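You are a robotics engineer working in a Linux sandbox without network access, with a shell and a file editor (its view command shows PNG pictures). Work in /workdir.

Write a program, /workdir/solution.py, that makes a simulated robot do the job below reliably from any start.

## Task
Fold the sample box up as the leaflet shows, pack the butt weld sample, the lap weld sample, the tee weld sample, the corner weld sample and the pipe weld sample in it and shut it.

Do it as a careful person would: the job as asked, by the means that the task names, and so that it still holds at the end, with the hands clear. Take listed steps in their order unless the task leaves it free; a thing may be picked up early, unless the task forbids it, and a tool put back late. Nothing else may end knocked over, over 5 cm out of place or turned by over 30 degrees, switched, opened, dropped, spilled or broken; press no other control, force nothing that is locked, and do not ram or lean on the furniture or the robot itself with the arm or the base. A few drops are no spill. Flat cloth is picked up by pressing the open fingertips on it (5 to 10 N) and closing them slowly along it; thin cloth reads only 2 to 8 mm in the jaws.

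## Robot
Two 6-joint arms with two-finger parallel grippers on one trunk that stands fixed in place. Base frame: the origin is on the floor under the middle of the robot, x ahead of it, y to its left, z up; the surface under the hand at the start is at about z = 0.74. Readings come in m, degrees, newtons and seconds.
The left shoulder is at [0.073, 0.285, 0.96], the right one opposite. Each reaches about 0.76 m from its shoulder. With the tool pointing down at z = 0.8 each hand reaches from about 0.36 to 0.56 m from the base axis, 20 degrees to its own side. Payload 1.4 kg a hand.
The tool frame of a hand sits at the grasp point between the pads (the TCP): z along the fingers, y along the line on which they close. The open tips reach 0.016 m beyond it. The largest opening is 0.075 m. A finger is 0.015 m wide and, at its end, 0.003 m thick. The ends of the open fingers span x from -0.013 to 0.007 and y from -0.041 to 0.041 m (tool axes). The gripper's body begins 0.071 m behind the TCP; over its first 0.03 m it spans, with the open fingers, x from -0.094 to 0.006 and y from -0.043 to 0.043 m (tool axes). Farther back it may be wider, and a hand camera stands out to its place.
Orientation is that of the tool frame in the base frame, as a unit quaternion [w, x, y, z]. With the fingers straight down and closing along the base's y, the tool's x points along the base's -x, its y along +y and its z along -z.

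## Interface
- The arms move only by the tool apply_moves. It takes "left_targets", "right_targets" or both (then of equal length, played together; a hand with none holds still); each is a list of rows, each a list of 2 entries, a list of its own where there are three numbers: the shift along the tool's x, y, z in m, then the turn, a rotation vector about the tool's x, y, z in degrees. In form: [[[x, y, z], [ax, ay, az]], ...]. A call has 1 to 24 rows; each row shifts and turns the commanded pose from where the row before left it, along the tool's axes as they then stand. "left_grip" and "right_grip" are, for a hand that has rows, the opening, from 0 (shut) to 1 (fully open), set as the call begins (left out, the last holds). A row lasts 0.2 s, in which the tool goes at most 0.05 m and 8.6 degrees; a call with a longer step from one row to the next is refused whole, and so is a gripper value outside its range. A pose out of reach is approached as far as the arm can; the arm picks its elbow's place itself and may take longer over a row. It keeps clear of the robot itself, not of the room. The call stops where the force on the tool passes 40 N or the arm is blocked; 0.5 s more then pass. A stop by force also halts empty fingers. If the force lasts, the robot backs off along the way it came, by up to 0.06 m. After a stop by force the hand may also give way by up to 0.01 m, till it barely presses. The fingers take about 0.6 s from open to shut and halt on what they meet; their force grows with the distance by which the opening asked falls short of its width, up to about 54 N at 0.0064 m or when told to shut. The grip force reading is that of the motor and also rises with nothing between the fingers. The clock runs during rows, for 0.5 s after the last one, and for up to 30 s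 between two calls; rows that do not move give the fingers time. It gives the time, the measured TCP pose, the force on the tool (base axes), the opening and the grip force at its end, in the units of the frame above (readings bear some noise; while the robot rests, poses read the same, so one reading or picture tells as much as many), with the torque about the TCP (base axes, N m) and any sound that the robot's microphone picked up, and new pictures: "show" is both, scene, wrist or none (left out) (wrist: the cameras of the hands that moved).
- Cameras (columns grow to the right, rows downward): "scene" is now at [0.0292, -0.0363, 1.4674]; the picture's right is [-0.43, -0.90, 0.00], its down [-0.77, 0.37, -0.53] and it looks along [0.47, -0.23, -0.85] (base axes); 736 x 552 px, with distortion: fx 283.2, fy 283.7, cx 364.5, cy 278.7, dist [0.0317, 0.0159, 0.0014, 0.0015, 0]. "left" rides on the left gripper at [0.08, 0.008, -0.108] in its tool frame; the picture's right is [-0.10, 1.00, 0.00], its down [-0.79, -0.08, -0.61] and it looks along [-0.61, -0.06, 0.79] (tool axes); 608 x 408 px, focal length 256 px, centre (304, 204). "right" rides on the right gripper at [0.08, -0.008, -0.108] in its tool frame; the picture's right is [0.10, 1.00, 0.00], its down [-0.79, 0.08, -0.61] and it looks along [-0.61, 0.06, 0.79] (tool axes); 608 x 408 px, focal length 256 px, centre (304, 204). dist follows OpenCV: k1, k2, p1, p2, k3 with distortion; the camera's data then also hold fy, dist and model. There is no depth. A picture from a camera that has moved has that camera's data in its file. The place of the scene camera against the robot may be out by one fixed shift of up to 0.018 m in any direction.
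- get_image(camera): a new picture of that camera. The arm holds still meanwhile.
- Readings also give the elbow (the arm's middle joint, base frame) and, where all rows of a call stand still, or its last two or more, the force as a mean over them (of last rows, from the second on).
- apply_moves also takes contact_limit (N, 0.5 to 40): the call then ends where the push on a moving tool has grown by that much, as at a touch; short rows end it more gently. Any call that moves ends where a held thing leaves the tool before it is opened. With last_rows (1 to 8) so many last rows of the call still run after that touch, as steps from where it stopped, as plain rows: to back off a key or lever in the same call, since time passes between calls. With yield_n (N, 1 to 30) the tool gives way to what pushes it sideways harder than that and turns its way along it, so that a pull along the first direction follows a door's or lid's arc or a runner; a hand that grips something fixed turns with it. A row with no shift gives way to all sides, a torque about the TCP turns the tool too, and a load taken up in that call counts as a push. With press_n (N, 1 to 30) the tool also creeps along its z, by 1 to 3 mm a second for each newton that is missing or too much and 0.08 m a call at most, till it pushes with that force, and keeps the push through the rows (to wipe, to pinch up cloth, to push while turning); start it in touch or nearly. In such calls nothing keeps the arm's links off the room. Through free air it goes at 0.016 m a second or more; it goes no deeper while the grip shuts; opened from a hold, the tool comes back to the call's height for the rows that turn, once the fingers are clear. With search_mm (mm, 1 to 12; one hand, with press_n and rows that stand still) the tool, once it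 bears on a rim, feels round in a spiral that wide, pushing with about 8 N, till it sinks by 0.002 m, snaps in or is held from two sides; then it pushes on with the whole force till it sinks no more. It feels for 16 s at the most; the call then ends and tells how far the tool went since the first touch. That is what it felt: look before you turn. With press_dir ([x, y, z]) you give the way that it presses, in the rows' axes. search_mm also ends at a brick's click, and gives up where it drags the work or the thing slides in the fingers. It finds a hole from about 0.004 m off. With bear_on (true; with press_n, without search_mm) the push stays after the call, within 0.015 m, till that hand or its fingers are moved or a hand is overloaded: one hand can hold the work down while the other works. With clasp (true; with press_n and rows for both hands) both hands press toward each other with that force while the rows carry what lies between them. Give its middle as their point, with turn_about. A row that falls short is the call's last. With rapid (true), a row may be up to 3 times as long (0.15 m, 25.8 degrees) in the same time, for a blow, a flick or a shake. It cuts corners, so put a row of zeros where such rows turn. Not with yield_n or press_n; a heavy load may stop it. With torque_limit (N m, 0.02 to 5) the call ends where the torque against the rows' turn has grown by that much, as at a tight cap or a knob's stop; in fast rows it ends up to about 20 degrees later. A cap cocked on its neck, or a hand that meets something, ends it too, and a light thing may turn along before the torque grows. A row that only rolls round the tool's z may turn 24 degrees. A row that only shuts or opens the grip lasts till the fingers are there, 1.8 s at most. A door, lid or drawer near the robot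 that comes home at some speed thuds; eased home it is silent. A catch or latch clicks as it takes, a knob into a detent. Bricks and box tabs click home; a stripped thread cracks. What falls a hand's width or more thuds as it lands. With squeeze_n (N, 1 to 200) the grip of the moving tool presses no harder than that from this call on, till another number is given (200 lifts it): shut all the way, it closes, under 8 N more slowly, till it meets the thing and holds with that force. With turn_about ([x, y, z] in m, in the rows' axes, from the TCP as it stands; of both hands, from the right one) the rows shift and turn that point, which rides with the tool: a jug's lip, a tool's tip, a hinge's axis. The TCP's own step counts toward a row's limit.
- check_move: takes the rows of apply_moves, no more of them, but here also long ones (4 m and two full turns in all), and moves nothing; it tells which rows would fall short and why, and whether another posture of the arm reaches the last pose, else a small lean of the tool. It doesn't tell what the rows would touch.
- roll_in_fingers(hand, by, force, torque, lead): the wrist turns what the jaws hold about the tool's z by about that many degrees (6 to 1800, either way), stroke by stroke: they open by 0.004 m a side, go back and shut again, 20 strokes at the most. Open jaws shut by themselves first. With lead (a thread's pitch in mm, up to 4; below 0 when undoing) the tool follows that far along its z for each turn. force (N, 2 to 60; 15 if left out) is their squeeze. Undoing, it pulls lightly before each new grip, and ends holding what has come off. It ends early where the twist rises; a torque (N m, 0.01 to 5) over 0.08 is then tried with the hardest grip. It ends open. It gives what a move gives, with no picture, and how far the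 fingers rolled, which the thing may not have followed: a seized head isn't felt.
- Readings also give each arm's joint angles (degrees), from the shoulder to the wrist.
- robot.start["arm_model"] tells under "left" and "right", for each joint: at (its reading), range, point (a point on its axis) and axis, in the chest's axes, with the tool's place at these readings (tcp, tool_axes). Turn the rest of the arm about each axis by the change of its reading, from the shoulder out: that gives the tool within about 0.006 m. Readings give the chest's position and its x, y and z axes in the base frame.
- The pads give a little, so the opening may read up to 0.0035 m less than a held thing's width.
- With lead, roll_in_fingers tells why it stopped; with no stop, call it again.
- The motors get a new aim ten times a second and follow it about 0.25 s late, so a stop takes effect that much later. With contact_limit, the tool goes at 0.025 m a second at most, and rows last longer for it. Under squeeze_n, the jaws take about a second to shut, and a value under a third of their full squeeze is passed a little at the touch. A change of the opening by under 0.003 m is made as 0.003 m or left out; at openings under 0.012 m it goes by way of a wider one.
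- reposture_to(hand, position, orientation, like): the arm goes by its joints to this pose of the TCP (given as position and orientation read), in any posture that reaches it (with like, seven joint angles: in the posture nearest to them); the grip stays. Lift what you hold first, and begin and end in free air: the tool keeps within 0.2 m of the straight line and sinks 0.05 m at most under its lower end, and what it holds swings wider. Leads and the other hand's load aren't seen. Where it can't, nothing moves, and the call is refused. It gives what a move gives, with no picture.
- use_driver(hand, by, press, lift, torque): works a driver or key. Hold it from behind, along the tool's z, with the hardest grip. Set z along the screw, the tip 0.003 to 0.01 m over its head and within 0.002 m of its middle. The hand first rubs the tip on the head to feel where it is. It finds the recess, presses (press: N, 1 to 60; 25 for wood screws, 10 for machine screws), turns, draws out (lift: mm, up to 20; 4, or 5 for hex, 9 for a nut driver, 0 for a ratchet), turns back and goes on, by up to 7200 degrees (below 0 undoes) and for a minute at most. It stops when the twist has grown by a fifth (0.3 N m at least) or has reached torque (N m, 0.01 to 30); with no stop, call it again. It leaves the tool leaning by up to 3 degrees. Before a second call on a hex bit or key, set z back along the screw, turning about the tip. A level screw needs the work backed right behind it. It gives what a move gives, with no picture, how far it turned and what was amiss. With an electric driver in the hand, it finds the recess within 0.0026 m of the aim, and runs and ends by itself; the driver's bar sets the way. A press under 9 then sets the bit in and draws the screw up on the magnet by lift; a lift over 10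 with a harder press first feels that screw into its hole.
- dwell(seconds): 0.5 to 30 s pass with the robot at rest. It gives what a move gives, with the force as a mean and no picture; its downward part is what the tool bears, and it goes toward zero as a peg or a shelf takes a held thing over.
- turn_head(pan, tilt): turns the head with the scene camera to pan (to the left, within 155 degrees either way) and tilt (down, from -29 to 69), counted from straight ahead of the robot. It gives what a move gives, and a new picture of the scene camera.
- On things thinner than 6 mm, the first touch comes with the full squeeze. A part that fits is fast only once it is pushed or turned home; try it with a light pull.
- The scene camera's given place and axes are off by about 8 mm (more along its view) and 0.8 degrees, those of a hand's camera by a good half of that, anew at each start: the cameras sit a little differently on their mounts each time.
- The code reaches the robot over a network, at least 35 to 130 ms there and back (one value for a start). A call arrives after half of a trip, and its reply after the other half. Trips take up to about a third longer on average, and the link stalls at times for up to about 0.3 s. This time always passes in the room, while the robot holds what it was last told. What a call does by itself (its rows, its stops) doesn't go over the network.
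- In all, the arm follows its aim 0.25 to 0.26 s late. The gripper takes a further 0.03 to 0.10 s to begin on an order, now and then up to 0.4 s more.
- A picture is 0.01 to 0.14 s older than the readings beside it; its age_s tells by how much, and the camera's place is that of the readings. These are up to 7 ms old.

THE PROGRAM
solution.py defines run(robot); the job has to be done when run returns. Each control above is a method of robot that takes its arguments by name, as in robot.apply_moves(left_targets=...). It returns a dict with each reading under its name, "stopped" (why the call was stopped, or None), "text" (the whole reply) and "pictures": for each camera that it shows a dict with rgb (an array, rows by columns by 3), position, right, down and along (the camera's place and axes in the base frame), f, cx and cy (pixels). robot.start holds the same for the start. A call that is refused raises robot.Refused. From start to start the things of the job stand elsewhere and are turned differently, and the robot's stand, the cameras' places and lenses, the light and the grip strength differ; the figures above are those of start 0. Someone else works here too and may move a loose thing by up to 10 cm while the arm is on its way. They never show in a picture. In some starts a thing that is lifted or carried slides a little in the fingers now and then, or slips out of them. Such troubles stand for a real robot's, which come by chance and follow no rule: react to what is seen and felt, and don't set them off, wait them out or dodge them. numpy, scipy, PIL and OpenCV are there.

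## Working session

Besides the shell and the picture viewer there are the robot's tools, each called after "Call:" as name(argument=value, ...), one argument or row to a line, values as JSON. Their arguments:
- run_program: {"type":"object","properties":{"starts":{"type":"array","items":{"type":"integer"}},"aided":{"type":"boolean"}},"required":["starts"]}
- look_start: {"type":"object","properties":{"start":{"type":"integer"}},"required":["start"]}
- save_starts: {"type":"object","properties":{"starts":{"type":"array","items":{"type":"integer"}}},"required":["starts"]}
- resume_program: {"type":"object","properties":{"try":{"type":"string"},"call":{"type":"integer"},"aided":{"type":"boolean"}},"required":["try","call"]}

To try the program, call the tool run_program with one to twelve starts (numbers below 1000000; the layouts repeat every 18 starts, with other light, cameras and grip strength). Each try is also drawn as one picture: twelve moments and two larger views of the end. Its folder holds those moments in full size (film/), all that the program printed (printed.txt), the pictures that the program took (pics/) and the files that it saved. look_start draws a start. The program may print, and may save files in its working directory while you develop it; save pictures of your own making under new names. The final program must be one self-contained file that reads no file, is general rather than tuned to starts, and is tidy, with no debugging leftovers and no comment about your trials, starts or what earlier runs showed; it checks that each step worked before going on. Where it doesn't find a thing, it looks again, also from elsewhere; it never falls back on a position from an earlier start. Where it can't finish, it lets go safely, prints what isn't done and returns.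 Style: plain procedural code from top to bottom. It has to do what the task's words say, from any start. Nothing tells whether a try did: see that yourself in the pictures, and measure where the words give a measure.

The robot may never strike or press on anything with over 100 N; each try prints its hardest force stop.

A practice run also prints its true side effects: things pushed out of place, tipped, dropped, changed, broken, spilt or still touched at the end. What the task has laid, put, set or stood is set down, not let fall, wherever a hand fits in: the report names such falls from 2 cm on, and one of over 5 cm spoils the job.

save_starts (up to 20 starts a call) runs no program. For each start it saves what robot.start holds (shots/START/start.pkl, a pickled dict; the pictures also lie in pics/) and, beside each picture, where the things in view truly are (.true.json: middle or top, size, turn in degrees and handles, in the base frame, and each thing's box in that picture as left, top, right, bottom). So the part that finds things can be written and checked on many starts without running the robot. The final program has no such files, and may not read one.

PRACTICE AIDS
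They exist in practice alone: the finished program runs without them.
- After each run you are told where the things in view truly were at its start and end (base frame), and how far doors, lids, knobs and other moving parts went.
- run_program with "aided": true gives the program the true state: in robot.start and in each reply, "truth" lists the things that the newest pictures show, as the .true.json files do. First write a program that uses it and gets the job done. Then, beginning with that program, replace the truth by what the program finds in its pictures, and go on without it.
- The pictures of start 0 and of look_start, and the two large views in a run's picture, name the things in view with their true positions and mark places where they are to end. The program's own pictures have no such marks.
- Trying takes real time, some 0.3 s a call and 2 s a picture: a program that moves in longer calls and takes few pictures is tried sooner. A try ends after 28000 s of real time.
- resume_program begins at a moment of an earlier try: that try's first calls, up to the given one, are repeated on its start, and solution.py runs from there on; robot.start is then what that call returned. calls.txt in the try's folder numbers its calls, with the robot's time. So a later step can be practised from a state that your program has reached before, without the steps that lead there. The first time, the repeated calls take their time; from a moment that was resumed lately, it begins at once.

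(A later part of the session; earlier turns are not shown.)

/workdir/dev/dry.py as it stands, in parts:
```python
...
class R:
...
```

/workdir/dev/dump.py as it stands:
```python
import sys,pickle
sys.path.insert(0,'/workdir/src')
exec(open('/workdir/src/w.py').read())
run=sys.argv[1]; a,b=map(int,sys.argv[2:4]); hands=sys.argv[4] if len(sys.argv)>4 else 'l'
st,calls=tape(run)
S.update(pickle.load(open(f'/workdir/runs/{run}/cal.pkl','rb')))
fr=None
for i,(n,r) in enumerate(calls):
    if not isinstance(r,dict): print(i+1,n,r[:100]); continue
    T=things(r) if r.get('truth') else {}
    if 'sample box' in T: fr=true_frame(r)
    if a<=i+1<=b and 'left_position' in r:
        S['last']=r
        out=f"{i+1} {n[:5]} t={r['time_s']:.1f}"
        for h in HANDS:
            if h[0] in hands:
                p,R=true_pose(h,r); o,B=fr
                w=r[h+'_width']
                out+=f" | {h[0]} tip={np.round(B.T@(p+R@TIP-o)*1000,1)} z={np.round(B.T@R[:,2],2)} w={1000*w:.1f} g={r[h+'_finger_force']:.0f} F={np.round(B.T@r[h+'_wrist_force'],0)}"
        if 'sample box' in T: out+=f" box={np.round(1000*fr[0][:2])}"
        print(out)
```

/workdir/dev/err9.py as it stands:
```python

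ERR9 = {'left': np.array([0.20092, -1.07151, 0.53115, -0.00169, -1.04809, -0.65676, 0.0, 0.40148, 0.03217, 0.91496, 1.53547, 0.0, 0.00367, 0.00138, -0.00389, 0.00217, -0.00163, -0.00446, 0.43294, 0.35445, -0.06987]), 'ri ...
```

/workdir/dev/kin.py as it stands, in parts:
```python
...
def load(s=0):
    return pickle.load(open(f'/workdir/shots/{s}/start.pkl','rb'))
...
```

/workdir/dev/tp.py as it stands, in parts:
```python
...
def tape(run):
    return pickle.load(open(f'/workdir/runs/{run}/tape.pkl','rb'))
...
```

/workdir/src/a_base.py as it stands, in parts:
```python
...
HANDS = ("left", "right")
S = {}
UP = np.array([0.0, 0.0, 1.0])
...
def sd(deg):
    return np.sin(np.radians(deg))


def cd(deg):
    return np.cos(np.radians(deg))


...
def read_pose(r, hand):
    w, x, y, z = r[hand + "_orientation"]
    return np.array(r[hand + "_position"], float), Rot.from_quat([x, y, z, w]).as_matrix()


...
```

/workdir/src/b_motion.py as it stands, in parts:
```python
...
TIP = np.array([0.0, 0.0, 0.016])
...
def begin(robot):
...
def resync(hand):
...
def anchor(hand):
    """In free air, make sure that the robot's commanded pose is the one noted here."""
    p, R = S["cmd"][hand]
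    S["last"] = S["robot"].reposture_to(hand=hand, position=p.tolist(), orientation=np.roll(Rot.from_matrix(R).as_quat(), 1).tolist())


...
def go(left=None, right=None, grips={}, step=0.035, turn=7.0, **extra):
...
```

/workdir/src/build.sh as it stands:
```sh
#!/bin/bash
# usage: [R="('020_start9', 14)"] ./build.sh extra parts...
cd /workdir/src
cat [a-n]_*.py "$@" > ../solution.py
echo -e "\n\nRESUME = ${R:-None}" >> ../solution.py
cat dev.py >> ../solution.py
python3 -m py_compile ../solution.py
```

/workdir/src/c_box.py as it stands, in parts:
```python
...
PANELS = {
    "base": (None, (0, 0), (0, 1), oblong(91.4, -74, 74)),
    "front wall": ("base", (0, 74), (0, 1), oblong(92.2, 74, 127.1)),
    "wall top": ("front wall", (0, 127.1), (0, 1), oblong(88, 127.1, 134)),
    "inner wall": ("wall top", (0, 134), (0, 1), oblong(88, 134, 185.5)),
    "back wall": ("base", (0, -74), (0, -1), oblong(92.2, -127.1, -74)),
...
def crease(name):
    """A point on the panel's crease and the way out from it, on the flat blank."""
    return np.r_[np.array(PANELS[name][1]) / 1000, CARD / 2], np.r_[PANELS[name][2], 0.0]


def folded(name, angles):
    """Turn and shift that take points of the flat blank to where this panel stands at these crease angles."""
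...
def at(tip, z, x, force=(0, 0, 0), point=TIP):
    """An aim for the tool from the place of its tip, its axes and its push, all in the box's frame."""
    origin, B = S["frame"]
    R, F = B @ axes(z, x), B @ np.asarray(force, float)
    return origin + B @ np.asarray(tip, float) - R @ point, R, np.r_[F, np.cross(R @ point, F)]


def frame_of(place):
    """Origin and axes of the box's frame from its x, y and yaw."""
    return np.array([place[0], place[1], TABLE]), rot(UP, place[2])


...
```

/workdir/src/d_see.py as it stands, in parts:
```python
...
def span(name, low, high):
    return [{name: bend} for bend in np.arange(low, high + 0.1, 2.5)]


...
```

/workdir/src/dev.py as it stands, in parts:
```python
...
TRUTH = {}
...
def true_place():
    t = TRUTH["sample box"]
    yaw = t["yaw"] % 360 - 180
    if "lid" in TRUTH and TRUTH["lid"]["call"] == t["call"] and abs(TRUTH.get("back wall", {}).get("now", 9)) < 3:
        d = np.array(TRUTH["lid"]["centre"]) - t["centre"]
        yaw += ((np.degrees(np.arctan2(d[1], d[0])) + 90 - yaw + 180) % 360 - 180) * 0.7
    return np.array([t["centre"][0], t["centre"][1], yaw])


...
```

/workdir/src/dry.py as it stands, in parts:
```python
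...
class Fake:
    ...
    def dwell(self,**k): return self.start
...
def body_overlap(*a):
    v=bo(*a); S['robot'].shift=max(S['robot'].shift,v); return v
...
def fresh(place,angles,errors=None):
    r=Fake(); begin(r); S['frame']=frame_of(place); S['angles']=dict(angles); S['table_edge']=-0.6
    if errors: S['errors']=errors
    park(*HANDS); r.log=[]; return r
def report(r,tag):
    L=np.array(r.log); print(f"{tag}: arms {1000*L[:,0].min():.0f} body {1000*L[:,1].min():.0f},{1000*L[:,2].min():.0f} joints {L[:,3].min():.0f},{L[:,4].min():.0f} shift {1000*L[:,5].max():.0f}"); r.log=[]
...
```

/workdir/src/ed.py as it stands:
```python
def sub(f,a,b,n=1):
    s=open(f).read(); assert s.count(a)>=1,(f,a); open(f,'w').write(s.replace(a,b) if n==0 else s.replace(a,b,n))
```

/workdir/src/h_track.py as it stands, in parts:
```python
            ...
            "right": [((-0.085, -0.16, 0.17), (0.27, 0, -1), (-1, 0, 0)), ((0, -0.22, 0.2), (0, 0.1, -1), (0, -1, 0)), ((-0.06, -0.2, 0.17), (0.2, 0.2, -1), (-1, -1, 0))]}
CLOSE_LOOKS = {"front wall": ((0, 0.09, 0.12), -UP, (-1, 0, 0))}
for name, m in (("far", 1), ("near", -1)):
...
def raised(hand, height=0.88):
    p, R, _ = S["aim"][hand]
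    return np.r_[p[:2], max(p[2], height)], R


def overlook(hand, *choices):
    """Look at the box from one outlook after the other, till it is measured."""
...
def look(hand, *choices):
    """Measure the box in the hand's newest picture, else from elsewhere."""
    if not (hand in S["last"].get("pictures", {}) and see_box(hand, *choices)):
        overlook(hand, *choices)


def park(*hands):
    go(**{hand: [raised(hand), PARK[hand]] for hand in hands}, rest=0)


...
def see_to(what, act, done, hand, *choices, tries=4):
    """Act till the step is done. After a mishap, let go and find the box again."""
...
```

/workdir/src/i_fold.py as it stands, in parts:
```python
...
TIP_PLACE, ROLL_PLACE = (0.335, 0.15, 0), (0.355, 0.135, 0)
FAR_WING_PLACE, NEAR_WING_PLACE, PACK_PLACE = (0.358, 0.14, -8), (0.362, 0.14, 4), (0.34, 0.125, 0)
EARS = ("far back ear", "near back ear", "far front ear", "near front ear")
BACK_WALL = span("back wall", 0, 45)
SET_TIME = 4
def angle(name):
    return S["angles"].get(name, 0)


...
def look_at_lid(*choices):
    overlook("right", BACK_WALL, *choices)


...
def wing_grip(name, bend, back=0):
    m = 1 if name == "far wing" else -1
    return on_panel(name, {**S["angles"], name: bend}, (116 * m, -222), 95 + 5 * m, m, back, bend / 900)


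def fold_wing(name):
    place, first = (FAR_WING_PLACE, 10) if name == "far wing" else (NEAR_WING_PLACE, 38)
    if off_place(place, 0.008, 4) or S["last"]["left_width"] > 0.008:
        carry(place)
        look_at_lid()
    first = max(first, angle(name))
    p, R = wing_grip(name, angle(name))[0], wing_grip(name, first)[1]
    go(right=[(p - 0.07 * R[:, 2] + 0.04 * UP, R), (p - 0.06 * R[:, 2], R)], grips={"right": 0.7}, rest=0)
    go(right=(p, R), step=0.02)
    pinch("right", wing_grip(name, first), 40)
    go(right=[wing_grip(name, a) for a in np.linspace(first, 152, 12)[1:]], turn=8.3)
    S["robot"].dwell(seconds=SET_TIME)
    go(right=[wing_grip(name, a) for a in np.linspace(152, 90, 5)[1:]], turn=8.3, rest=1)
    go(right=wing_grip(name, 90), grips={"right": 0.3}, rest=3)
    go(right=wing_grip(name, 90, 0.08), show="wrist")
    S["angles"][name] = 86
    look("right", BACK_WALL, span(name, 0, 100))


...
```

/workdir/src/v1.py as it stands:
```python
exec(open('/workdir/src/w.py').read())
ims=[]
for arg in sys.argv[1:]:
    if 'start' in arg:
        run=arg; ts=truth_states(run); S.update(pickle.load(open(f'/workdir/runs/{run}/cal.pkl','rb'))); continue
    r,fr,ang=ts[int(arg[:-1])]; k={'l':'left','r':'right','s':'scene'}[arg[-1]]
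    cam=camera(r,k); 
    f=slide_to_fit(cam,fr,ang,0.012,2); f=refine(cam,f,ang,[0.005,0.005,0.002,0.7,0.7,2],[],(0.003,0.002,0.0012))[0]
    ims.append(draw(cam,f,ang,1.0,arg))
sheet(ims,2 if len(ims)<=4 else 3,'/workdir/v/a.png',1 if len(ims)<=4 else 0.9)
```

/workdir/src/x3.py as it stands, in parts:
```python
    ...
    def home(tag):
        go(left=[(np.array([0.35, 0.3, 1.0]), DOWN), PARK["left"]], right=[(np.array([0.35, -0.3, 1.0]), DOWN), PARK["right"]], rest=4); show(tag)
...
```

View /workdir/v/a.png

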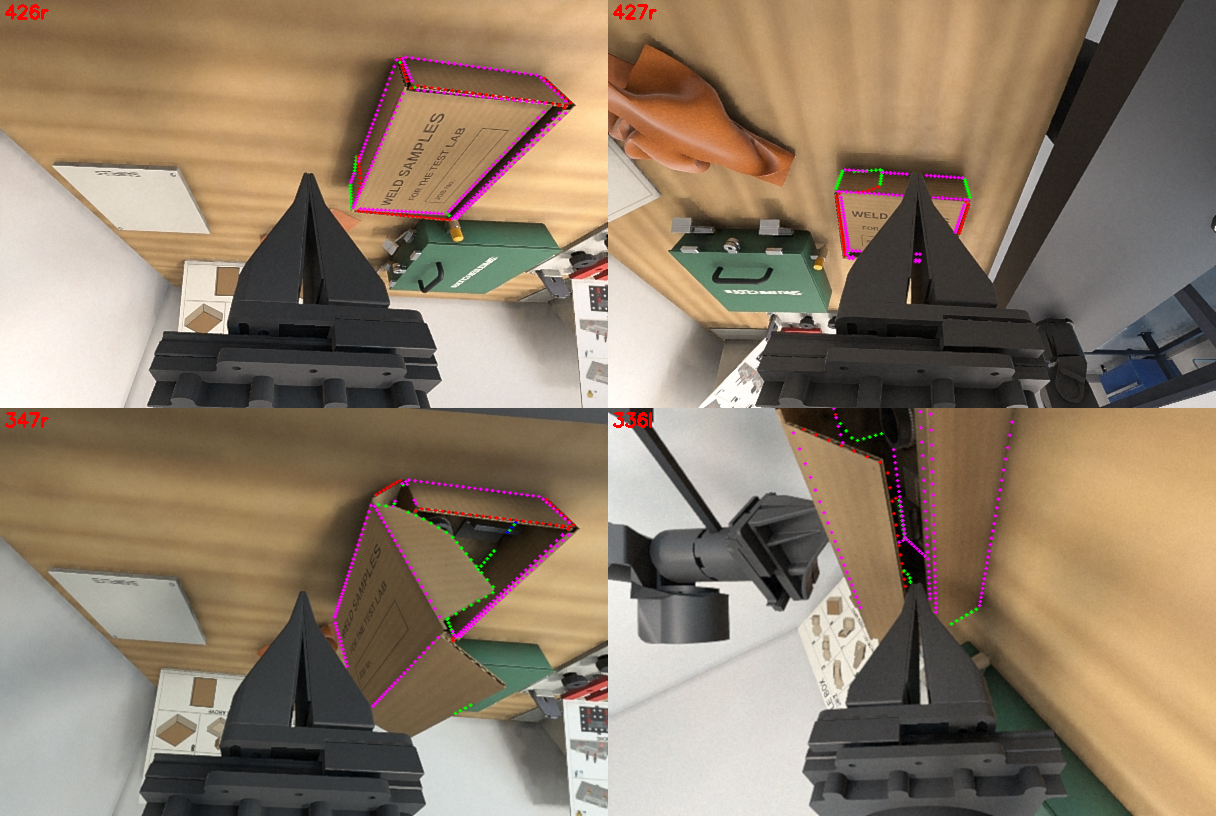

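```bash
cd /workdir/src; sed -n 42,54p ../runs/055_start16/printed.txt | sed -E 's/frontW.*backW/backW/; s/Fside=[0-9/]+ //; s/[FN][fb]e=[0-9/]+ ?//g'; sed -n 30,38p ../runs/055_start9/printed.txt | sed -E 's/frontW.*backW/backW/; s/Fside=[0-9/]+ //; s/[FN][fb]e=[0-9/]+ ?//g'; python3 v1.py 055_start16 280r 281r 321r 322r; python3 ../dev/dump.py 055_start16 292 296 r; sed -n 5,28p ../runs/055_start16/printed.txt | cut -c1-110
```

```text
[r ok 238/0.65] #272 t=636 box=(357,141,-7.9) err=(-3,-0,0.1) backW=24 Nside=89 
[r BAD 102/0.33] #280 t=659 box=(357,141,-7.9) err=(-3,-1,0.1) backW=24 lid=0 Fwing=86 Nside=89 
[r ok 232/0.62] #281 t=664 box=(357,142,-8.1) err=(-3,-0,-0.1) backW=23 lid=0 Fwing=65/84 Nside=90 
[r ok 111/0.38] #289 t=685 box=(367,122,-11.1) err=(8,-19,-3.1) backW=3/25 lid=0 flap=0/-4 Fwing=90 Nside=89 
[r ok 256/0.63] #292 t=692 box=(356,143,4.5) err=(-3,0,0.5) backW=22 lid=0 flap=0/-4 Fwing=90 Nside=90 
!! 295 None ["right hand out of reach, approached as far as the arm can: row 4 (row 4: the arm would meet the robot's body; short by 0.009 m and 4.0 degrees)"]
fold the near wing: a pose was out of reach
[r ok 292/0.64] #306 t=721 box=(356,142,4.7) err=(-3,0,-0.3) backW=22 lid=0 flap=0/-4 Fwing=90 Nside=90 
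[r ok 223/0.58] #312 t=733 box=(361,138,3.8) err=(-1,-1,-0.2) backW=22 lid=0 flap=0/-4 Fwing=90 Nside=90 
[r BAD 54/0.42] #321 t=760 box=(361,138,3.8) err=(-3,-3,-0.2) backW=22 flap=0/-7 Fwing=90 Nside=90 Nwing=86 
[r ok 237/0.57] #322 t=765 box=(360,141,4.1) err=(-4,0,0.1) backW=21 flap=0/-7 Fwing=90 Nside=89 Nwing=87 
[r ok 233/0.58] #331 t=790 box=(361,140,3.9) err=(-2,-1,-0.1) backW=14 flap=56/60 Fwing=90 Nside=90 Nwing=87 
[r ok 274/0.58] #338 t=802 box=(345,128,-3.2) err=(-2,0,0.8) backW=16 flap=56/60 Fwing=90 Nside=89 Nwing=87 
[l ok 241/0.64] #210 t=515 box=(353,131,-1.8) err=(6,2,0.2) frontW=88 top=70/80 innerW=106/99 Nside=93/90 
[r ok 237/0.61] #221 t=544 box=(358,140,-8.3) err=(6,1,-0.3) backW=25 Nside=90 
[r BAD 92/0.30] #229 t=568 box=(358,140,-8.3) err=(5,-0,-0.3) backW=25 flap=0/-4 Fwing=86 Nside=90 
[r ok 220/0.57] #230 t=572 box=(358,141,-7.8) err=(5,1,0.2) backW=25 flap=0/-4 Fwing=80/87 Nside=89 
[r ok 228/0.59] #233 t=578 box=(359,139,3.8) err=(5,-0,-0.2) backW=24 flap=0/-4 Fwing=80/87 Nside=89 
[r BAD 39/0.62] #243 t=605 box=(359,139,3.8) err=(4,1,-0.2) backW=24 flap=0/-7 Fwing=80/87 Nside=89 Nwing=86 
[r ok 214/0.56] #244 t=610 box=(359,139,3.7) err=(4,1,-0.3) backW=24 flap=0/-7 Fwing=80/87 Nside=88 Nwing=85 
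[r ok 216/0.55] #253 t=634 box=(360,140,4.4) err=(5,2,0.4) backW=18 flap=55/59 Fwing=80/87 Nside=89 Nwing=85 
[r ok 246/0.52] #260 t=647 box=(345,128,-2.1) err=(5,2,-0.1) backW=20 flap=55/59 Fwing=80/87 Nside=90 Nwing=85 
292 apply t=692.2 | r tip=[ -90.4 -159.7  166.5] z=[ 0.24  0.01 -0.97] w=22.4 g=0 F=[-2. -2. -0.] box=[359. 143.]
293 apply t=698.3 | r tip=[-147.1 -278.4  103. ] z=[-0.03  0.93 -0.38] w=52.2 g=0 F=[-1.  1.  0.] box=[359. 142.]
294 apply t=699.2 | r tip=[-154.6 -269.3   60.2] z=[-0.05  0.93 -0.37] w=52.2 g=0 F=[-0. -0.  0.] box=[359. 142.]
295 apply t=700.6 | r tip=[-129.  -243.8   61.6] z=[-0.02  0.93 -0.37] w=52.2 g=0 F=[ 0. -1.  0.] box=[359. 142.]
296 apply t=702.0 | r tip=[-127.5 -243.8   62.2] z=[-0.02  0.93 -0.37] w=52.2 g=0 F=[-1. -1.  0.] box=[359. 142.]
  down #46 [ 0.285 -0.276  0.74 ] 396 20
  pick #51 pipe(342,-183,0,y0,q0.84)~6 {'tilt': 20.0, 'width': 0.0323, 'short': 0.0, 'heading': 20.0}
  down #56 [ 0.459 -0.246  0.75 ] 10 20
  pick #61 butt(494,-139,0,y42,q0.95)~4 {'tilt': 20.0, 'width': 0.0278, 'short': 0.0, 'heading': 42.0}
  down #66 [ 0.534 -0.168  0.74 ] 372 20
  samples edge -0.429 lap(285,-276,0,y36,q0.67)~4 butt(534,-168,0,y12,q0.95)~4 tee(555,-358,10,y66,q0.74)~9 pi
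[l ok 337/0.88] #80 t=196 box=(309,128,0.1) err=(-6,1,0.1)
  dragged to [0.32 0.14 0.  ]
[l ok 348/0.91] #93 t=220 box=(318,137,0.4) err=(-6,0,-0.6)
  dragged to [0.32 0.14 0.  ]
[l ok 304/0.78] #94 t=223 box=(319,137,1.0) err=(-5,0,0.0) Fside=3/0
[l ok 342/0.88] #101 t=240 box=(323,137,0.5) err=(-6,0,0.5) Fside=12/9
[l ok 320/0.81] #102 t=242 box=(325,137,0.4) err=(-4,-0,0.4) Fside=12/9
!! 106 stopped in row 3 (left hand): the force on the tool passed its limit at 40 N (the readings are from aft
[l ok 335/0.88] #110 t=257 box=(313,137,0.5) err=(-5,1,0.5) Fside=22
[l ok 307/0.79] #111 t=259 box=(313,135,0.5) err=(-5,-1,0.5) Fside=22
[l ok 318/0.81] #118 t=274 box=(314,136,0.6) err=(-5,0,0.6) Fside=39
[l ok 278/0.72] #119 t=276 box=(315,136,0.7) err=(-4,-0,0.7) Fside=38
[l ok 265/0.71] #131 t=303 box=(361,144,1.3) err=(-5,1,0.3) Fside=81/85 Ffe=0/-8 Fbe=0/-8
[l ok 242/0.80] #132 t=307 box=(362,143,0.8) err=(-4,0,-0.2) Fside=81/85 Ffe=0/-8 Fbe=0/-8 Nside=6/1
[l ok 250/0.74] #139 t=321 box=(369,142,0.7) err=(-4,1,-0.3) Fside=85 Ffe=0/-8 Fbe=0/-8 Nside=25/22
[l ok 221/0.73] #140 t=323 box=(368,142,0.6) err=(-5,1,-0.4) Fside=86 Ffe=0/-8 Fbe=0/-8 Nside=26/22
[l ok 241/0.72] #147 t=338 box=(374,141,-0.3) err=(-4,0,-0.3) Fside=85 Ffe=0/-8 Fbe=0/-8 Nside=42
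[l ok 214/0.73] #148 t=340 box=(373,141,-0.4) err=(-5,0,-0.4) Fside=85 Ffe=0/-8 Fbe=0/-8 Nside=41
```

View /workdir/v/a.png

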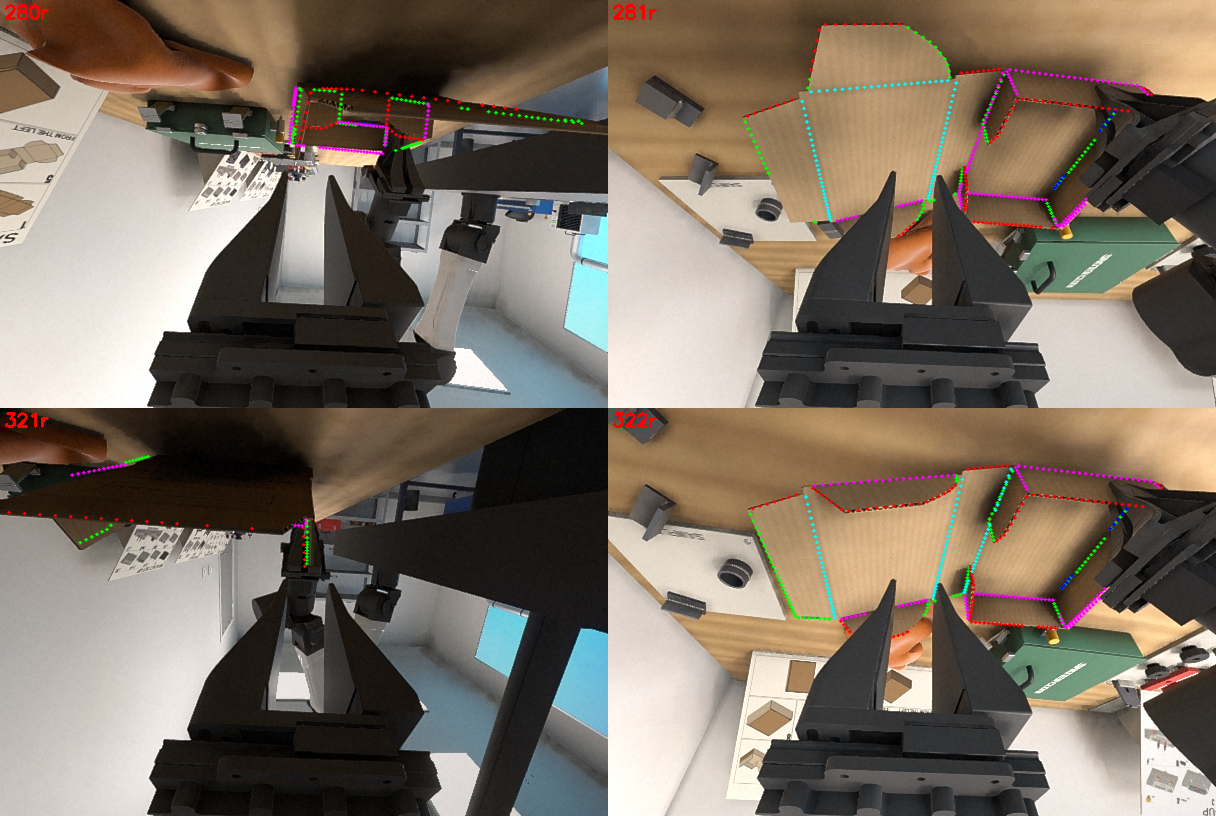

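```bash
cd /workdir/src; cat dry.py; cat > t9.py <<'E'
exec(open('/workdir/src/w.py').read())
st,calls=tape('055_start16')
for c in (293,294,295,296,313,314,315,316):
    r=calls[c-1][1]; p,R=read_pose(r,'right')
    print(c,p,R[:,0],R[:,2],r['right_joint angles'],r['right_elbow'],body_overlap(p,R,0.052), 'wrist',p-0.1663*R[:,2]-0.044*R[:,0])
print(calls[294][1]['text'][:600])
E
python3 t9.py; sed -n '295p;315p' ../runs/055_start16/calls.txt | cut -c1-600
```

```text
exec(open('/workdir/src/w.py').read())
import model
class Fake:
    Refused=ValueError
    def __init__(self,run='054_start16'):
        self.start=dict(start(9)); self.log=[]; self.w={h:0.075 for h in HANDS}
    def apply_moves(self,**k):
        r=dict(self.start,stopped=None,text='',pictures={})
        tr={}
        for h in HANDS:
            if h+'_grip' in k: self.w[h]=max(0.075*k[h+'_grip'],0.0025)
            p,R=S['cmd'][h]; tr[h]=[]
            for d,a in k.get(h+'_targets',[]):
                p,R=p+R@d,R@Rot.from_rotvec(np.radians(a)).as_matrix(); tr[h].append((p,R))
            tr[h]=tr[h] or [(p,R)]
            r[h+'_position']=list(p); r[h+'_orientation']=list(np.roll(Rot.from_matrix(R).as_quat(),1)); r[h+'_width']=self.w[h]; r[h+'_finger_force']=50
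        for i in range(0,max(map(len,tr.values())),1):
            P={h:tr[h][min(i,len(tr[h])-1)] for h in HANDS}
            c={h:model.hand_cloud(h,*P[h],self.w[h]) for h in HANDS}
            self.log.append([model.gap(c['left'],c['right'])[0] if i%2==0 else 1]+[model.body_gap(c[h]) for h in HANDS]+[margin(h,*P[h]) for h in HANDS]+[self.shift]); self.shift=0
        self.start=r
        return r
    def dwell(self,**k): return self.start
    shift=0
bo=body_overlap
def body_overlap(*a):
    v=bo(*a); S['robot'].shift=max(S['robot'].shift,v); return v
def see_box(hand,*a): return True
def bring_to(*a): pass
def fresh(place,angles,errors=None):
    r=Fake(); begin(r); S['frame']=frame_of(place); S['angles']=dict(angles); S['table_edge']=-0.6
    if errors: S['errors']=errors
    park(*HANDS); r.log=[]; return r
def report(r,tag):
    L=np.array(r.log); print(f"{tag}: arms {1000*L[:,0].min():.0f} body {1000*L[:,1].min():.0f},{1000*L[:,2].min():.0f} joints {L[:,3].min():.0f},{L[:,4].min():.0f} shift {1000*L[:,5].max():.0f}"); r.log=[]
SIDED={'far side':84,'near side':80}
EARED={**SIDED,**{n:83 for n in EARS}}
293 [ 0.2362 -0.1628  0.8494] [ 0.2171 -0.3473 -0.9123] [-0.1003  0.9217 -0.3747] [-0.2, 6.2, 0.0, 149.7, 39.6, 23.0, -117.0] [0.108, -0.2999, 1.222] 0 wrist [ 0.2433 -0.3008  0.9519]
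294 [ 0.2281 -0.154   0.8047] [ 0.2771 -0.3307 -0.9021] [-0.1221  0.9192 -0.3744] [2.4, 17.1, 0.0, 154.6, 20.9, 22.5, -116.9] [0.1569, -0.2961, 1.212] 0 wrist [ 0.2362 -0.2923  0.9067]
295 [ 0.2525 -0.1259  0.8053] [ 0.622  -0.2387 -0.7458] [-0.0943  0.9226 -0.374 ] [9.7, 16.3, 0.0, 159.6, -5.3, 22.2, -116.4] [0.153, -0.2839, 1.2132] 0.0043023652941616974 wrist [ 0.2408 -0.2688  0.9003]
296 [ 0.254  -0.1258  0.8058] [ 0.629  -0.2356 -0.7408] [-0.0908  0.9242 -0.371 ] [9.7, 16.4, 0.0, 159.6, -5.9, 22.2, -116.4] [0.153, -0.2839, 1.2132] 0.0036914704442740365 wrist [ 0.2414 -0.2691  0.9001]
313 [ 0.2457 -0.1708  0.8521] [ 0.2131 -0.3683 -0.9049] [-0.0679  0.9184 -0.3898] [-2.3, 5.9, 0.0, 148.4, 40.9, 23.7, -117.1] [0.107, -0.302, 1.2229] 0 wrist [ 0.2476 -0.3073  0.9567]
314 [ 0.2356 -0.1604  0.8077] [ 0.272  -0.3452 -0.8982] [-0.0996  0.9183 -0.3831] [0.7, 16.2, 0.0, 153.5, 23.1, 23.2, -117.4] [0.154, -0.299, 1.213] 0 wrist [ 0.2402 -0.2979  0.9109]
315 [ 0.2683 -0.0957  0.7975] [ 0.7696 -0.1862 -0.6108] [-0.0769  0.9226 -0.3781] [17.5, 23.6, 0.0, 162.1, -34.2, 25.5, -107.8] [0.1801, -0.2621, 1.2018] 0 wrist [ 0.2472 -0.2409  0.8873]
316 [ 0.2717 -0.0876  0.8182] [ 0.7819 -0.1857 -0.5952] [-0.0681  0.9235 -0.3775] [19.5, 16.6, 0.0, 162.4, -32.2, 26.8, -103.9] [0.1501, -0.268, 1.213] 0 wrist [ 0.2486 -0.233   0.9072]
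time_s: 700.6
left_position: [0.2654, 0.1582, 0.7691]
left_orientation: [0.192, 0.665, 0.695, -0.194]
left_wrist_force: [0.4, -0.4, 8.9]
left_torque: [-0.04, -0.04, 0.03]
left_width: 0.0019
left_finger_force: 58.1
left_joint angles: [24.1, 11.5, 0.0, 150.2, 3.6, 61.6, -59.6]
left_elbow: [0.126, 0.2701, 1.2189]
right_position: [0.2525, -0.1259, 0.8053]
right_orientation: [-0.486, 0.758, -0.335, -0.277]
right_wrist_force: [0.1, -0.5, 0.2]
right_torque: [-0.02, -0.02, -0.02]
right_width: 0.0522
right_finger_force: 0.1
right_joint angles: [9.7, 16.3, 0.0, 159.6, -5.3, 22.2, -116.4]
right_elbow: [0
295 700.6 s apply_moves
315 742.2 s apply_moves
```

```bash
cd /workdir/src; cat > k_shut.py <<'E'


TUCK = [0.2, -sd(28), -cd(28)], [-1, 0, 0]
SPAN = 0.072
# The lid's way up and over: the back wall's and the lid's bend, the finger's place on the lid (mm), the hand's pitch and its push (N).
LIFT = ((14, 0, 120, 20, 0), (30, 0, 110, 22, 0.5), (50, 3, 90, 30, 1), (62, 6, 80, 33, 1))
SWING = ((70, 10, 72, 33, 1), (88, 25, 62, 30, 1.5))
LID_STATES = [{"back wall": wall, "lid": lid} for wall in range(10, 86, 5) for lid in range(0, min(wall + 21, 61), 10)]
LID_STATES += [{"back wall": 88, "lid": lid, "flap": min(lid + 5, 86)} for lid in range(50, 96, 3)]


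def on_lid(wall, lid, reach, pitch, push=0, width=0):
    """The right hand's upper fingertip on the lid's outer face, reach (mm) from its crease."""
    R, t = folded("lid", {"back wall": wall, "lid": lid})
    tip = R @ [0, -0.1271 - reach / 1000, -0.002] + t
    return at(tip, [0, cd(pitch), -sd(pitch)], [-1, 0, 0], push * R[:, 2], TIP + [0, width / 2, 0])


def over_corner(lid, push):
    """One right fingertip on the lid and the other behind the upright back wall."""
    return on_lid(90, lid, 62, np.degrees(np.arcsin((0.062 * sd(lid) - 0.003 * cd(lid) + 0.001) / SPAN)), push, SPAN)


def on_front(v, z, push=0, press=0):
    """The shut left fingertips at (v, z) in mm by the front wall."""
    return at([0, v / 1000, z / 1000], *TUCK, [0, -push, -press])


def lid_bend():
    return angle("back wall") + angle("lid")


def swing_lid():
    """Hold the front wall down and bring the lid over, till its flap hangs above that wall."""
    low = lid_bend() < 70
    p, R, _ = on_lid(11, 0, 165, 20) if low else on_lid(45, 0, 80, 33)
    go(right=[raised("right"), (p + [0, -0.03, 0.08], R), (p + [0, -0.02, 0.02], R), (p, R)],
       left=[raised("left"), on_front(100, 90)], grips=dict.fromkeys(HANDS, 0), squeeze_n=30, rest=0)
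    go(left=on_front(69, 68), step=0.02, rest=0)
    go(left=on_front(69, 54), step=0.004, rest=0)
    go(left=on_front(69, 57, 0, 8))
    if low:
        go(right=[on_lid(*stage) for stage in LIFT], step=0.012, rest=0)
    go(right=[on_lid(*stage, SPAN) for stage in SWING], grips={"right": SPAN / 0.075}, step=0.01, rest=0)
    go(right=over_corner(42, 1.5), step=0.006, show="both"); state("42", ["left", "right"])
    go(left=[on_front(72, 62), on_front(115, 70)], rest=0)
    go(right=over_corner(64, 2), left=[on_front(120, 112), on_front(92, 112)], step=0.008, show="both"); state("ready", ["left", "right"])


def shut_lid():
    """Push the flap in behind the front wall, with the finger as a shoehorn, and press the lid home."""
    swing_lid()
    for stage in ((80, 106, 0), (70, 94, 2), (62, 82, 3), (62, 61, 3)):
        go(left=on_front(*stage), step=0.004, show="both"); state("flap", ["left", "right"])
    go(right=over_corner(80, 5), step=0.003, show="both"); state("in", ["left", "right"])
    go(left=[on_front(85, 68), on_front(80, 90), on_front(52, 85)], right=over_corner(83, 3), step=0.012, show="both"); state("off", ["left", "right"])
    go(left=on_front(52, 54, 0, 3), step=0.004, show="both"); state("shut", ["left", "right"])
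    S["robot"].dwell(seconds=SET_TIME)
    p, R, _ = over_corner(90, 0)
    go(right=(p - 0.06 * R[:, 2], R), left=on_front(52, 100), step=0.01, rest=0, show="both"); state("free", ["left", "right"])
    park(*HANDS)
    S["robot"].dwell(seconds=SET_TIME)
    overlook("right", LID_STATES)


def shut_box():
    see_to("shut the lid", shut_lid, lambda: lid_bend() >= 173, "right", LID_STATES)
    park(*HANDS)
E
cat >> dev.py <<'E'


def restore(robot, run, **angles):
    begin(robot)
    S.update(pickle.load(open(f"/workdir/runs/{run}/cal.pkl", "rb")))
    for hand in HANDS:
        resync(hand)
        anchor(hand)
    park(*HANDS)
    robot.get_image(camera="scene")
    S["angles"] = {n: 89 for n in PANELS if n.endswith(("side", "ear", "wing"))}
    S["angles"].update({"front wall": 88, "wall top": 79, "inner wall": 100}, **angles)
    S["angles"].update({n: TRUTH[n]["now"] for n in PANELS if "now" in TRUTH.get(n, {})})
    S["frame"] = frame_of(true_place())
    S["table_edge"] = -0.43
E
python3 - <<'E'
from ed import sub
sub('i_fold.py','''    go(right=wing_grip(name, 90, 0.08), show="wrist")
    S["angles"][name] = 86
    look("right", BACK_WALL, span(name, 0, 100))''','''    go(right=wing_grip(name, 90, 0.08), rest=0)
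    S["angles"][name] = 86
    look_at_lid(span(name, 0, 100))''')
sub('i_fold.py','(0.362, 0.14, 4)','(0.374, 0.14, 4)')
sub('h_track.py','''CLOSE_LOOKS = {"front wall": ((0, 0.09, 0.12), -UP, (-1, 0, 0))}''','''CLOSE_LOOKS = {"front wall": ((0, 0.09, 0.12), -UP, (-1, 0, 0)), "far wing": ((0.04, -0.16, 0.16), (0.27, 0, -1), (-1, 0, 0))}''')
E
cat > x4.py <<'E'


def run(robot):
    restore(robot, '055_start9', flap=55)
    overlook("right", LID_STATES)
    shut_box()
E
./build.sh x4.py; grep -n "" ../runs/055_start9/calls.txt | sed -n '325,330p'
cat > t10.py <<'E'
exec(open('/workdir/src/dry.py').read())
def state(*a): pass
for place in ((0.34,0.125,0),(0.325,0.14,-8),(0.355,0.11,8)):
    r=fresh(place,{'back wall':20}); shut_lid(); report(r,'shut')
E
python3 t10.py
```

```text
325:325 809.2 s apply_moves
326:326 812.8 s apply_moves
327:327 816.0 s apply_moves
328:328 821.4 s apply_moves
329:329 822.6 s apply_moves
330:330 824.1 s apply_moves
shut: arms 58 body 54,85 joints 18,16 shift 0
shut: arms 58 body 60,13 joints 18,16 shift 0
shut: arms 58 body 49,117 joints 18,1 shift 0
```

Call:
resume_program(
  try="055_start9",
  call=346,
  aided=true,
)

```text
start 9: the program ran to its end; ended at 924 s after 26 calls; force stops 0; side effects: none; picture: runs/056_start9/film.png
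truly, at the start (base frame, m): sample box middle [0.332, 0.153, 0.741], turned 178.0 degrees; butt weld sample middle [0.486, -0.196, 0.754], turned 4.0 degrees; sample box inside top [0.331, 0.151, 0.743], turned 178.0 degrees; lap weld sample middle [0.457, -0.309, 0.758], turned 74.0 degrees; tee weld sample middle [0.312, -0.214, 0.752], turned -38.0 degrees; corner weld sample middle [0.583, -0.265, 0.762], turned -3.0 degrees; pipe weld sample middle [0.293, -0.288, 0.752], turned 67.0 degrees; sample box lid flap middle [0.319, -0.134, 0.741], turned to 0.0 degrees (shut 90.0, open 0.0); sample box right back ear middle [0.209, 0.058, 0.741], turned to 0.0 degrees (shut 90.0, open 0.0); sample box back wall middle [0.327, 0.052, 0.741], turned to -0.0 degrees (shut 90.0, open 0.0); sample box right lid wing middle [0.216, -0.042, 0.741], turned to 0.0 degrees (shut 90.0, open 0.0); sample box right side middle [0.214, 0.158, 0.741], turned to -0.0 degrees (shut 90.0, open 0.0); sample box lid middle [0.323, -0.043, 0.741], turned to 0.0 degrees (shut 90.0, open 0.0); sample box left back ear middle [0.445, 0.048, 0.741], turned to 0.0 degrees (shut 90.0, open 0.0); sample box left lid wing middle [0.43, -0.051, 0.741], turned to 0.0 degrees (shut 90.0, open 0.0); sample box right front ear middle [0.218, 0.258, 0.741], turned to -0.0 degrees (shut 90.0, open 0.0)
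truly, at the end (base frame, m): sample box wall top middle [0.343, 0.201, 0.795], turned to 82.0 degrees (shut 90.0, open 0.0); sample box front wall middle [0.343, 0.205, 0.768], turned to 89.6 degrees (shut 90.0, open 0.0); sample box inner wall middle [0.343, 0.198, 0.769], turned to 98.3 degrees (shut 90.0, open 0.0); sample box lid flap middle [0.343, 0.194, 0.766], turned to 83.5 degrees (shut 90.0, open 0.0); sample box right side middle [0.248, 0.135, 0.768], turned to 89.7 degrees (shut 90.0, open 0.0); sample box right lid wing middle [0.252, 0.13, 0.771], turned to 88.1 degrees (shut 90.0, open 0.0); sample box lid middle [0.339, 0.123, 0.791], turned to 95.0 degrees (shut 90.0, open 0.0); locking pin middle [0.488, 0.225, 0.769], turned 0.0 degrees; sample box left side middle [0.431, 0.126, 0.768], turned to 89.7 degrees (shut 90.0, open 0.0); sample box back wall middle [0.336, 0.055, 0.768], turned to 87.8 degrees (shut 90.0, open 0.0); case lid middle [0.62, 0.288, 0.794], turned to -0.0 degrees (shut 0.0, open 102.0); near case catch middle [0.55, 0.147, 0.77], turned to 50.0 degrees (shut 0.0, open 50.0); steel case middle [0.606, 0.283, 0.765], turned 0.0 degrees; clamp nut middle [0.595, 0.532, 0.762], turned -90.0 degrees
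truly, parts that move: sample box lid flap turns from 90 (shut) to 0 (open) degrees: 0 at the start, -18.5 to 104.3 on the way, 83.5 at the end; sample box right back ear turns from 90 (shut) to 0 (open) degrees: 0 at the start, -12.5 to 145.9 on the way, 89.5 at the end; sample box back wall turns from 90 (shut) to 0 (open) degrees: -0 at the start, -1.5 to 90.5 on the way, 87.8 at the end; sample box right lid wing turns from 90 (shut) to 0 (open) degrees: 0 at the start, 0 to 145.1 on the way, 88.1 at the end; sample box right side turns from 90 (shut) to 0 (open) degrees: -0 at the start, -0 to 140.7 on the way, 89.7 at the end; sample box lid turns from 90 (shut) to 0 (open) degrees: 0 at the start, -2.8 to 95 on the way, 95 at the end; sample box left back ear turns from 90 (shut) to 0 (open) degrees: 0 at the start, -21.6 to 142.4 on the way, 89.1 at the end; sample box left lid wing turns from 90 (shut) to 0 (open) degrees: 0 at the start, 0 to 150.1 on the way, 87 at the end
m=59
[flap] #16 t=893 box=(344,134,-2.6) err=(4,2,0.4) frontW=90 top=80 innerW=99 backW=48/85 lid=53/73 flap=48/94 Fside=87 Fwing=89 Ffe=90 Fbe=89 Nside=92/89 Nwing=84/87 Nfe=90 Nbe=89
      l tip=[-3.4 57.1 84.3] aim=[ 0. 62. 82.] rot=[-1.4  0.6 -0.3] F=[0.4 3.2 2.4] w=0.0 m=47
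      r tip=[ -1.5 -49.9  55.9] aim=[ -0. -47.  62.] rot=[-0.9 -0.1 -0. ] F=[-0.5 -1.9  0.1] w=0.0724 m=59
[flap] #17 t=895 box=(344,134,-2.6) err=(4,3,0.4) frontW=90 top=80 innerW=99 backW=48/86 lid=53/81 flap=48/101 Fside=87 Fwing=89 Ffe=90 Fbe=89 Nside=92/89 Nwing=84/88 Nfe=90 Nbe=89
      l tip=[-3.5 57.1 61.8] aim=[ 0. 62. 61.] rot=[-1.4  1.  -0.3] F=[-0.4  3.8  1.4] w=0.0 m=45
      r tip=[ -1.4 -50.2  55.5] aim=[ -0. -47.  62.] rot=[-1.2 -0.1 -0. ] F=[-0.  -1.2  0.5] w=0.0724 m=59
[in] #18 t=897 box=(344,134,-2.6) err=(4,4,0.4) frontW=90 top=80 innerW=99 backW=48/87 lid=53/83 flap=48/97 Fside=87 Fwing=89 Ffe=90 Fbe=89 Nside=92/89 Nwing=84/88 Nfe=90 Nbe=89
      l tip=[-3.7 59.4 58. ] aim=[ 0. 62. 61.] rot=[-0.6  0.9 -0.1] F=[-0.2  3.6 -1. ] w=0.0 m=45
      r tip=[ -2.3 -51.5  46.2] aim=[  0. -44.  50.] rot=[-1.   0.5 -0. ] F=[-0.6 -3.4  5.6] w=0.0724 m=66
[off] #19 t=899 box=(344,134,-2.6) err=(4,3,0.4) frontW=90 top=80 innerW=99 backW=48/87 lid=53/88 flap=48/90 Fside=87 Fwing=89 Ffe=90 Fbe=89 Nside=92/89 Nwing=84/88 Nfe=90 Nbe=89
      l tip=[-2.1 51.1 83.9] aim=[ 0. 52. 85.] rot=[-0.3  0.1  0. ] F=[ 0.2 -0.1  0.5] w=0.0003 m=47
      r tip=[ -2.9 -49.9  42.3] aim=[ -0. -44.  47.] rot=[-1.1  0.7  0.1] F=[-1.  -3.8  2.2] w=0.0724 m=67
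[shut] #20 t=902 box=(344,134,-2.6) err=(4,3,0.4) frontW=90 top=80 innerW=99 backW=48/88 lid=53/94 flap=48/85 Fside=87/90 Fwing=89 Ffe=90 Fbe=89 Nside=92 Nwing=84/88 Nfe=90 Nbe=89
      l tip=[-5.6 53.1 52.2] aim=[ 0. 52. 54.] rot=[ 0.6  1.2 -0.3] F=[-0.6  1.4  6.2] w=0.0 m=44
      r tip=[ -4.5 -50.3  36.9] aim=[ -0. -44.  47.] rot=[-1.8  0.6  0.2] F=[-1.8 -1.7  0.6] w=0.0724 m=67
[free] #22 t=908 box=(344,134,-2.6) err=(4,3,0.4) frontW=90 top=80 innerW=99 backW=48/88 lid=53/95 flap=48/84 Fside=87/90 Fwing=89 Ffe=90 Fbe=89 Nside=92 Nwing=84/88 Nfe=90 Nbe=89
      l tip=[ 1.8 51.  99.4] aim=[  0.  52. 100.] rot=[ 0.2 -0.6  0. ] F=[-0.   0.3 -0.4] w=0.0003 m=48
      r tip=[  2.6 -72.2  90.6] aim=[  0. -73.  93.] rot=[ 0.  -0.4 -0.4] F=[1.9 2.1 0.5] w=0.0724 m=59
[r ok 129/0.43] #25 t=920 box=(345,131,-1.5) err=(5,-0,1.5) frontW=90 top=80 innerW=99 backW=89 lid=92/95 flap=86 Fside=93/90 Fwing=89 Ffe=90 Fbe=89 Nside=91 Nwing=84/88 Nfe=90 Nbe=89
```

Call:
resume_program(
  try="055_start9",
  call=327,
  aided=true,
)

```text
start 9: the program ran to its end; ended at 883 s after 27 calls; force stops 0; side effects: none; picture: runs/057_start9/film.png
truly, at the start (base frame, m): sample box middle [0.332, 0.153, 0.741], turned 178.0 degrees; butt weld sample middle [0.486, -0.196, 0.754], turned 4.0 degrees; sample box inside top [0.331, 0.151, 0.743], turned 178.0 degrees; lap weld sample middle [0.457, -0.309, 0.758], turned 74.0 degrees; tee weld sample middle [0.312, -0.214, 0.752], turned -38.0 degrees; corner weld sample middle [0.583, -0.265, 0.762], turned -3.0 degrees; pipe weld sample middle [0.293, -0.288, 0.752], turned 67.0 degrees; sample box lid flap middle [0.319, -0.134, 0.741], turned to 0.0 degrees (shut 90.0, open 0.0); sample box right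 back ear middle [0.209, 0.058, 0.741], turned to 0.0 degrees (shut 90.0, open 0.0); sample box back wall middle [0.327, 0.052, 0.741], turned to -0.0 degrees (shut 90.0, open 0.0); sample box right lid wing middle [0.216, -0.042, 0.741], turned to 0.0 degrees (shut 90.0, open 0.0); sample box right side middle [0.214, 0.158, 0.741], turned to -0.0 degrees (shut 90.0, open 0.0); sample box lid middle [0.323, -0.043, 0.741], turned to 0.0 degrees (shut 90.0, open 0.0); sample box left back ear middle [0.445, 0.048, 0.741], turned to 0.0 degrees (shut 90.0, open 0.0); sample box left lid wing middle [0.43, -0.051, 0.741], turned to 0.0 degrees (shut 90.0, open 0.0); sample box right front ear middle [0.218, 0.258, 0.741], turned to -0.0 degrees (shut 90.0, open 0.0)
truly, at the end (base frame, m): sample box wall top middle [0.342, 0.198, 0.795], turned to 80.4 degrees (shut 90.0, open 0.0); sample box front wall middle [0.342, 0.201, 0.768], turned to 89.5 degrees (shut 90.0, open 0.0); sample box inner wall middle [0.341, 0.194, 0.77], turned to 98.7 degrees (shut 90.0, open 0.0); sample box lid flap middle [0.341, 0.19, 0.766], turned to 87.4 degrees (shut 90.0, open 0.0); sample box right side middle [0.247, 0.13, 0.768], turned to 89.6 degrees (shut 90.0, open 0.0); sample box right lid wing middle [0.251, 0.127, 0.771], turned to 88.0 degrees (shut 90.0, open 0.0); sample box lid middle [0.338, 0.122, 0.791], turned to 92.8 degrees (shut 90.0, open 0.0); locking pin middle [0.488, 0.225, 0.769], turned 0.0 degrees; sample box left lid wing middle [0.426, 0.12, 0.771], turned to 88.0 degrees (shut 90.0, open 0.0); sample box left side middle [0.43, 0.123, 0.768], turned to 89.6 degrees (shut 90.0, open 0.0); sample box back wall middle [0.336, 0.053, 0.768], turned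 to 90.0 degrees (shut 90.0, open 0.0); case lid middle [0.62, 0.288, 0.794], turned to -0.0 degrees (shut 0.0, open 102.0); near case catch middle [0.55, 0.147, 0.77], turned to 50.0 degrees (shut 0.0, open 50.0); steel case middle [0.606, 0.283, 0.765], turned 0.0 degrees; clamp nut middle [0.595, 0.532, 0.762], turned -90.0 degrees
truly, parts that move: sample box lid flap turns from 90 (shut) to 0 (open) degrees: 0 at the start, -18.5 to 106.5 on the way, 87.4 at the end; sample box right back ear turns from 90 (shut) to 0 (open) degrees: 0 at the start, -12.5 to 145.9 on the way, 89.6 at the end; sample box back wall turns from 90 (shut) to 0 (open) degrees: -0 at the start, -1.5 to 90.5 on the way, 90 at the end; sample box right lid wing turns from 90 (shut) to 0 (open) degrees: 0 at the start, 0 to 145.1 on the way, 88 at the end; sample box right side turns from 90 (shut) to 0 (open) degrees: -0 at the start, -0 to 140.7 on the way, 89.6 at the end; sample box lid turns from 90 (shut) to 0 (open) degrees: 0 at the start, -2.8 to 92.8 on the way, 92.8 at the end; sample box left back ear turns from 90 (shut) to 0 (open) degrees: 0 at the start, -21.6 to 142.4 on the way, 90.1 at the end; sample box left lid wing turns from 90 (shut) to 0 (open) degrees: 0 at the start, 0 to 150.1 on the way, 88 at the end
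52 box=(343,129,-2.0) err=(4,2,0.0) frontW=90 top=80 innerW=99 backW=17/86 lid=2/70 flap=59/96 Fside=88 Fwing=87 Ffe=90 Fbe=82/90 Nside=91 Nwing=84/87 Nfe=90 Nbe=84/90
      l tip=[-3.3 56.9 83.5] aim=[-0. 62. 82.] rot=[-1.1  0.7 -0.4] F=[-0.2  2.6  1.6] w=0.0 m=46
      r tip=[ -1.1 -50.4  58. ] aim=[ -0. -47.  62.] rot=[-0.8 -0.1 -0.1] F=[-0.9 -3.1  2. ] w=0.0721 m=59
[flap] #18 t=854 box=(343,129,-2.0) err=(4,3,0.0) frontW=90 top=80 innerW=99 backW=17/86 lid=2/75 flap=59/103 Fside=88 Fwing=87 Ffe=90 Fbe=82/90 Nside=91 Nwing=84/88 Nfe=90 Nbe=84/90
      l tip=[-2.9 56.4 63.5] aim=[-0. 62. 61.] rot=[-1.2  0.5 -0.3] F=[0.3 3.3 2.2] w=0.0 m=44
      r tip=[ -2.1 -50.1  56.1] aim=[ -0. -47.  62.] rot=[-1.2  0.  -0. ] F=[-0.9  0.2  0.8] w=0.0721 m=59
[in] #19 t=856 box=(343,129,-2.0) err=(4,3,0.0) frontW=90 top=80 innerW=99 backW=17/90 lid=2/77 flap=59/106 Fside=88 Fwing=87 Ffe=90 Fbe=82/90 Nside=91 Nwing=84/88 Nfe=90 Nbe=84/90
      l tip=[-3.8 59.3 58. ] aim=[-0. 62. 61.] rot=[-0.2  0.8  0. ] F=[-0.   3.1 -1. ] w=0.0 m=44
      r tip=[ -2.3 -47.1  48.6] aim=[ -0. -44.  50.] rot=[-0.1  0.3  0.2] F=[-1.2 -2.9  5.7] w=0.0721 m=66
[off] #20 t=859 box=(343,129,-2.0) err=(4,2,0.0) frontW=90 top=80 innerW=99 backW=17/90 lid=2/82 flap=59/96 Fside=88 Fwing=87 Ffe=90 Fbe=82/90 Nside=91 Nwing=84/88 Nfe=90 Nbe=84/90
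      l tip=[-4.  51.3 83.3] aim=[ 0. 52. 85.] rot=[ 0.   0.7 -0.1] F=[0.3 0.9 1. ] w=0.0003 m=46
      r tip=[ -2.5 -45.7  44.9] aim=[ -0. -44.  47.] rot=[-0.4  0.5  0.3] F=[-0.7 -2.9  3. ] w=0.0721 m=66
[shut] #21 t=861 box=(343,129,-2.0) err=(4,2,0.0) frontW=90 top=80 innerW=99 backW=17/90 lid=2/92 flap=59/96 Fside=88 Fwing=87 Ffe=90 Fbe=82/90 Nside=91 Nwing=84/88 Nfe=90 Nbe=84/90
      l tip=[-5.7 52.6 51.1] aim=[ 0. 52. 54.] rot=[ 0.5  0.9 -0. ] F=[ 0.3 -0.1  3.9] w=0.0 m=43
      r tip=[ -3.7 -48.1  38.2] aim=[ -0. -44.  47.] rot=[-1.5  0.8  0.2] F=[-1.2 -0.8  0.5] w=0.0721 m=66
[free] #23 t=868 box=(343,129,-2.0) err=(4,2,0.0) frontW=90 top=80 innerW=99 backW=17/90 lid=2/93 flap=59/87 Fside=88 Fwing=87 Ffe=90 Fbe=82/90 Nside=91 Nwing=84/88 Nfe=90 Nbe=84/90
      l tip=[ 1.7 50.8 99.7] aim=[  0.  52. 100.] rot=[ 0.1 -0.6 -0.1] F=[ 0.3  0.5 -0.3] w=0.0003 m=47
      r tip=[  1.6 -71.2  89.9] aim=[ -0. -73.  93.] rot=[ 0.  -0.4 -0.5] F=[ 1.8  1.8 -0.6] w=0.0721 m=59
[r ok 113/0.36] #26 t=879 box=(342,124,-1.7) err=(3,-3,0.3) frontW=90 top=80 innerW=99 backW=86/90 lid=94 flap=86 Fside=93/90 Fwing=87 Ffe=90 Fbe=82/90 Nside=92 Nwing=84/88 Nfe=90 Nbe=84/90
```

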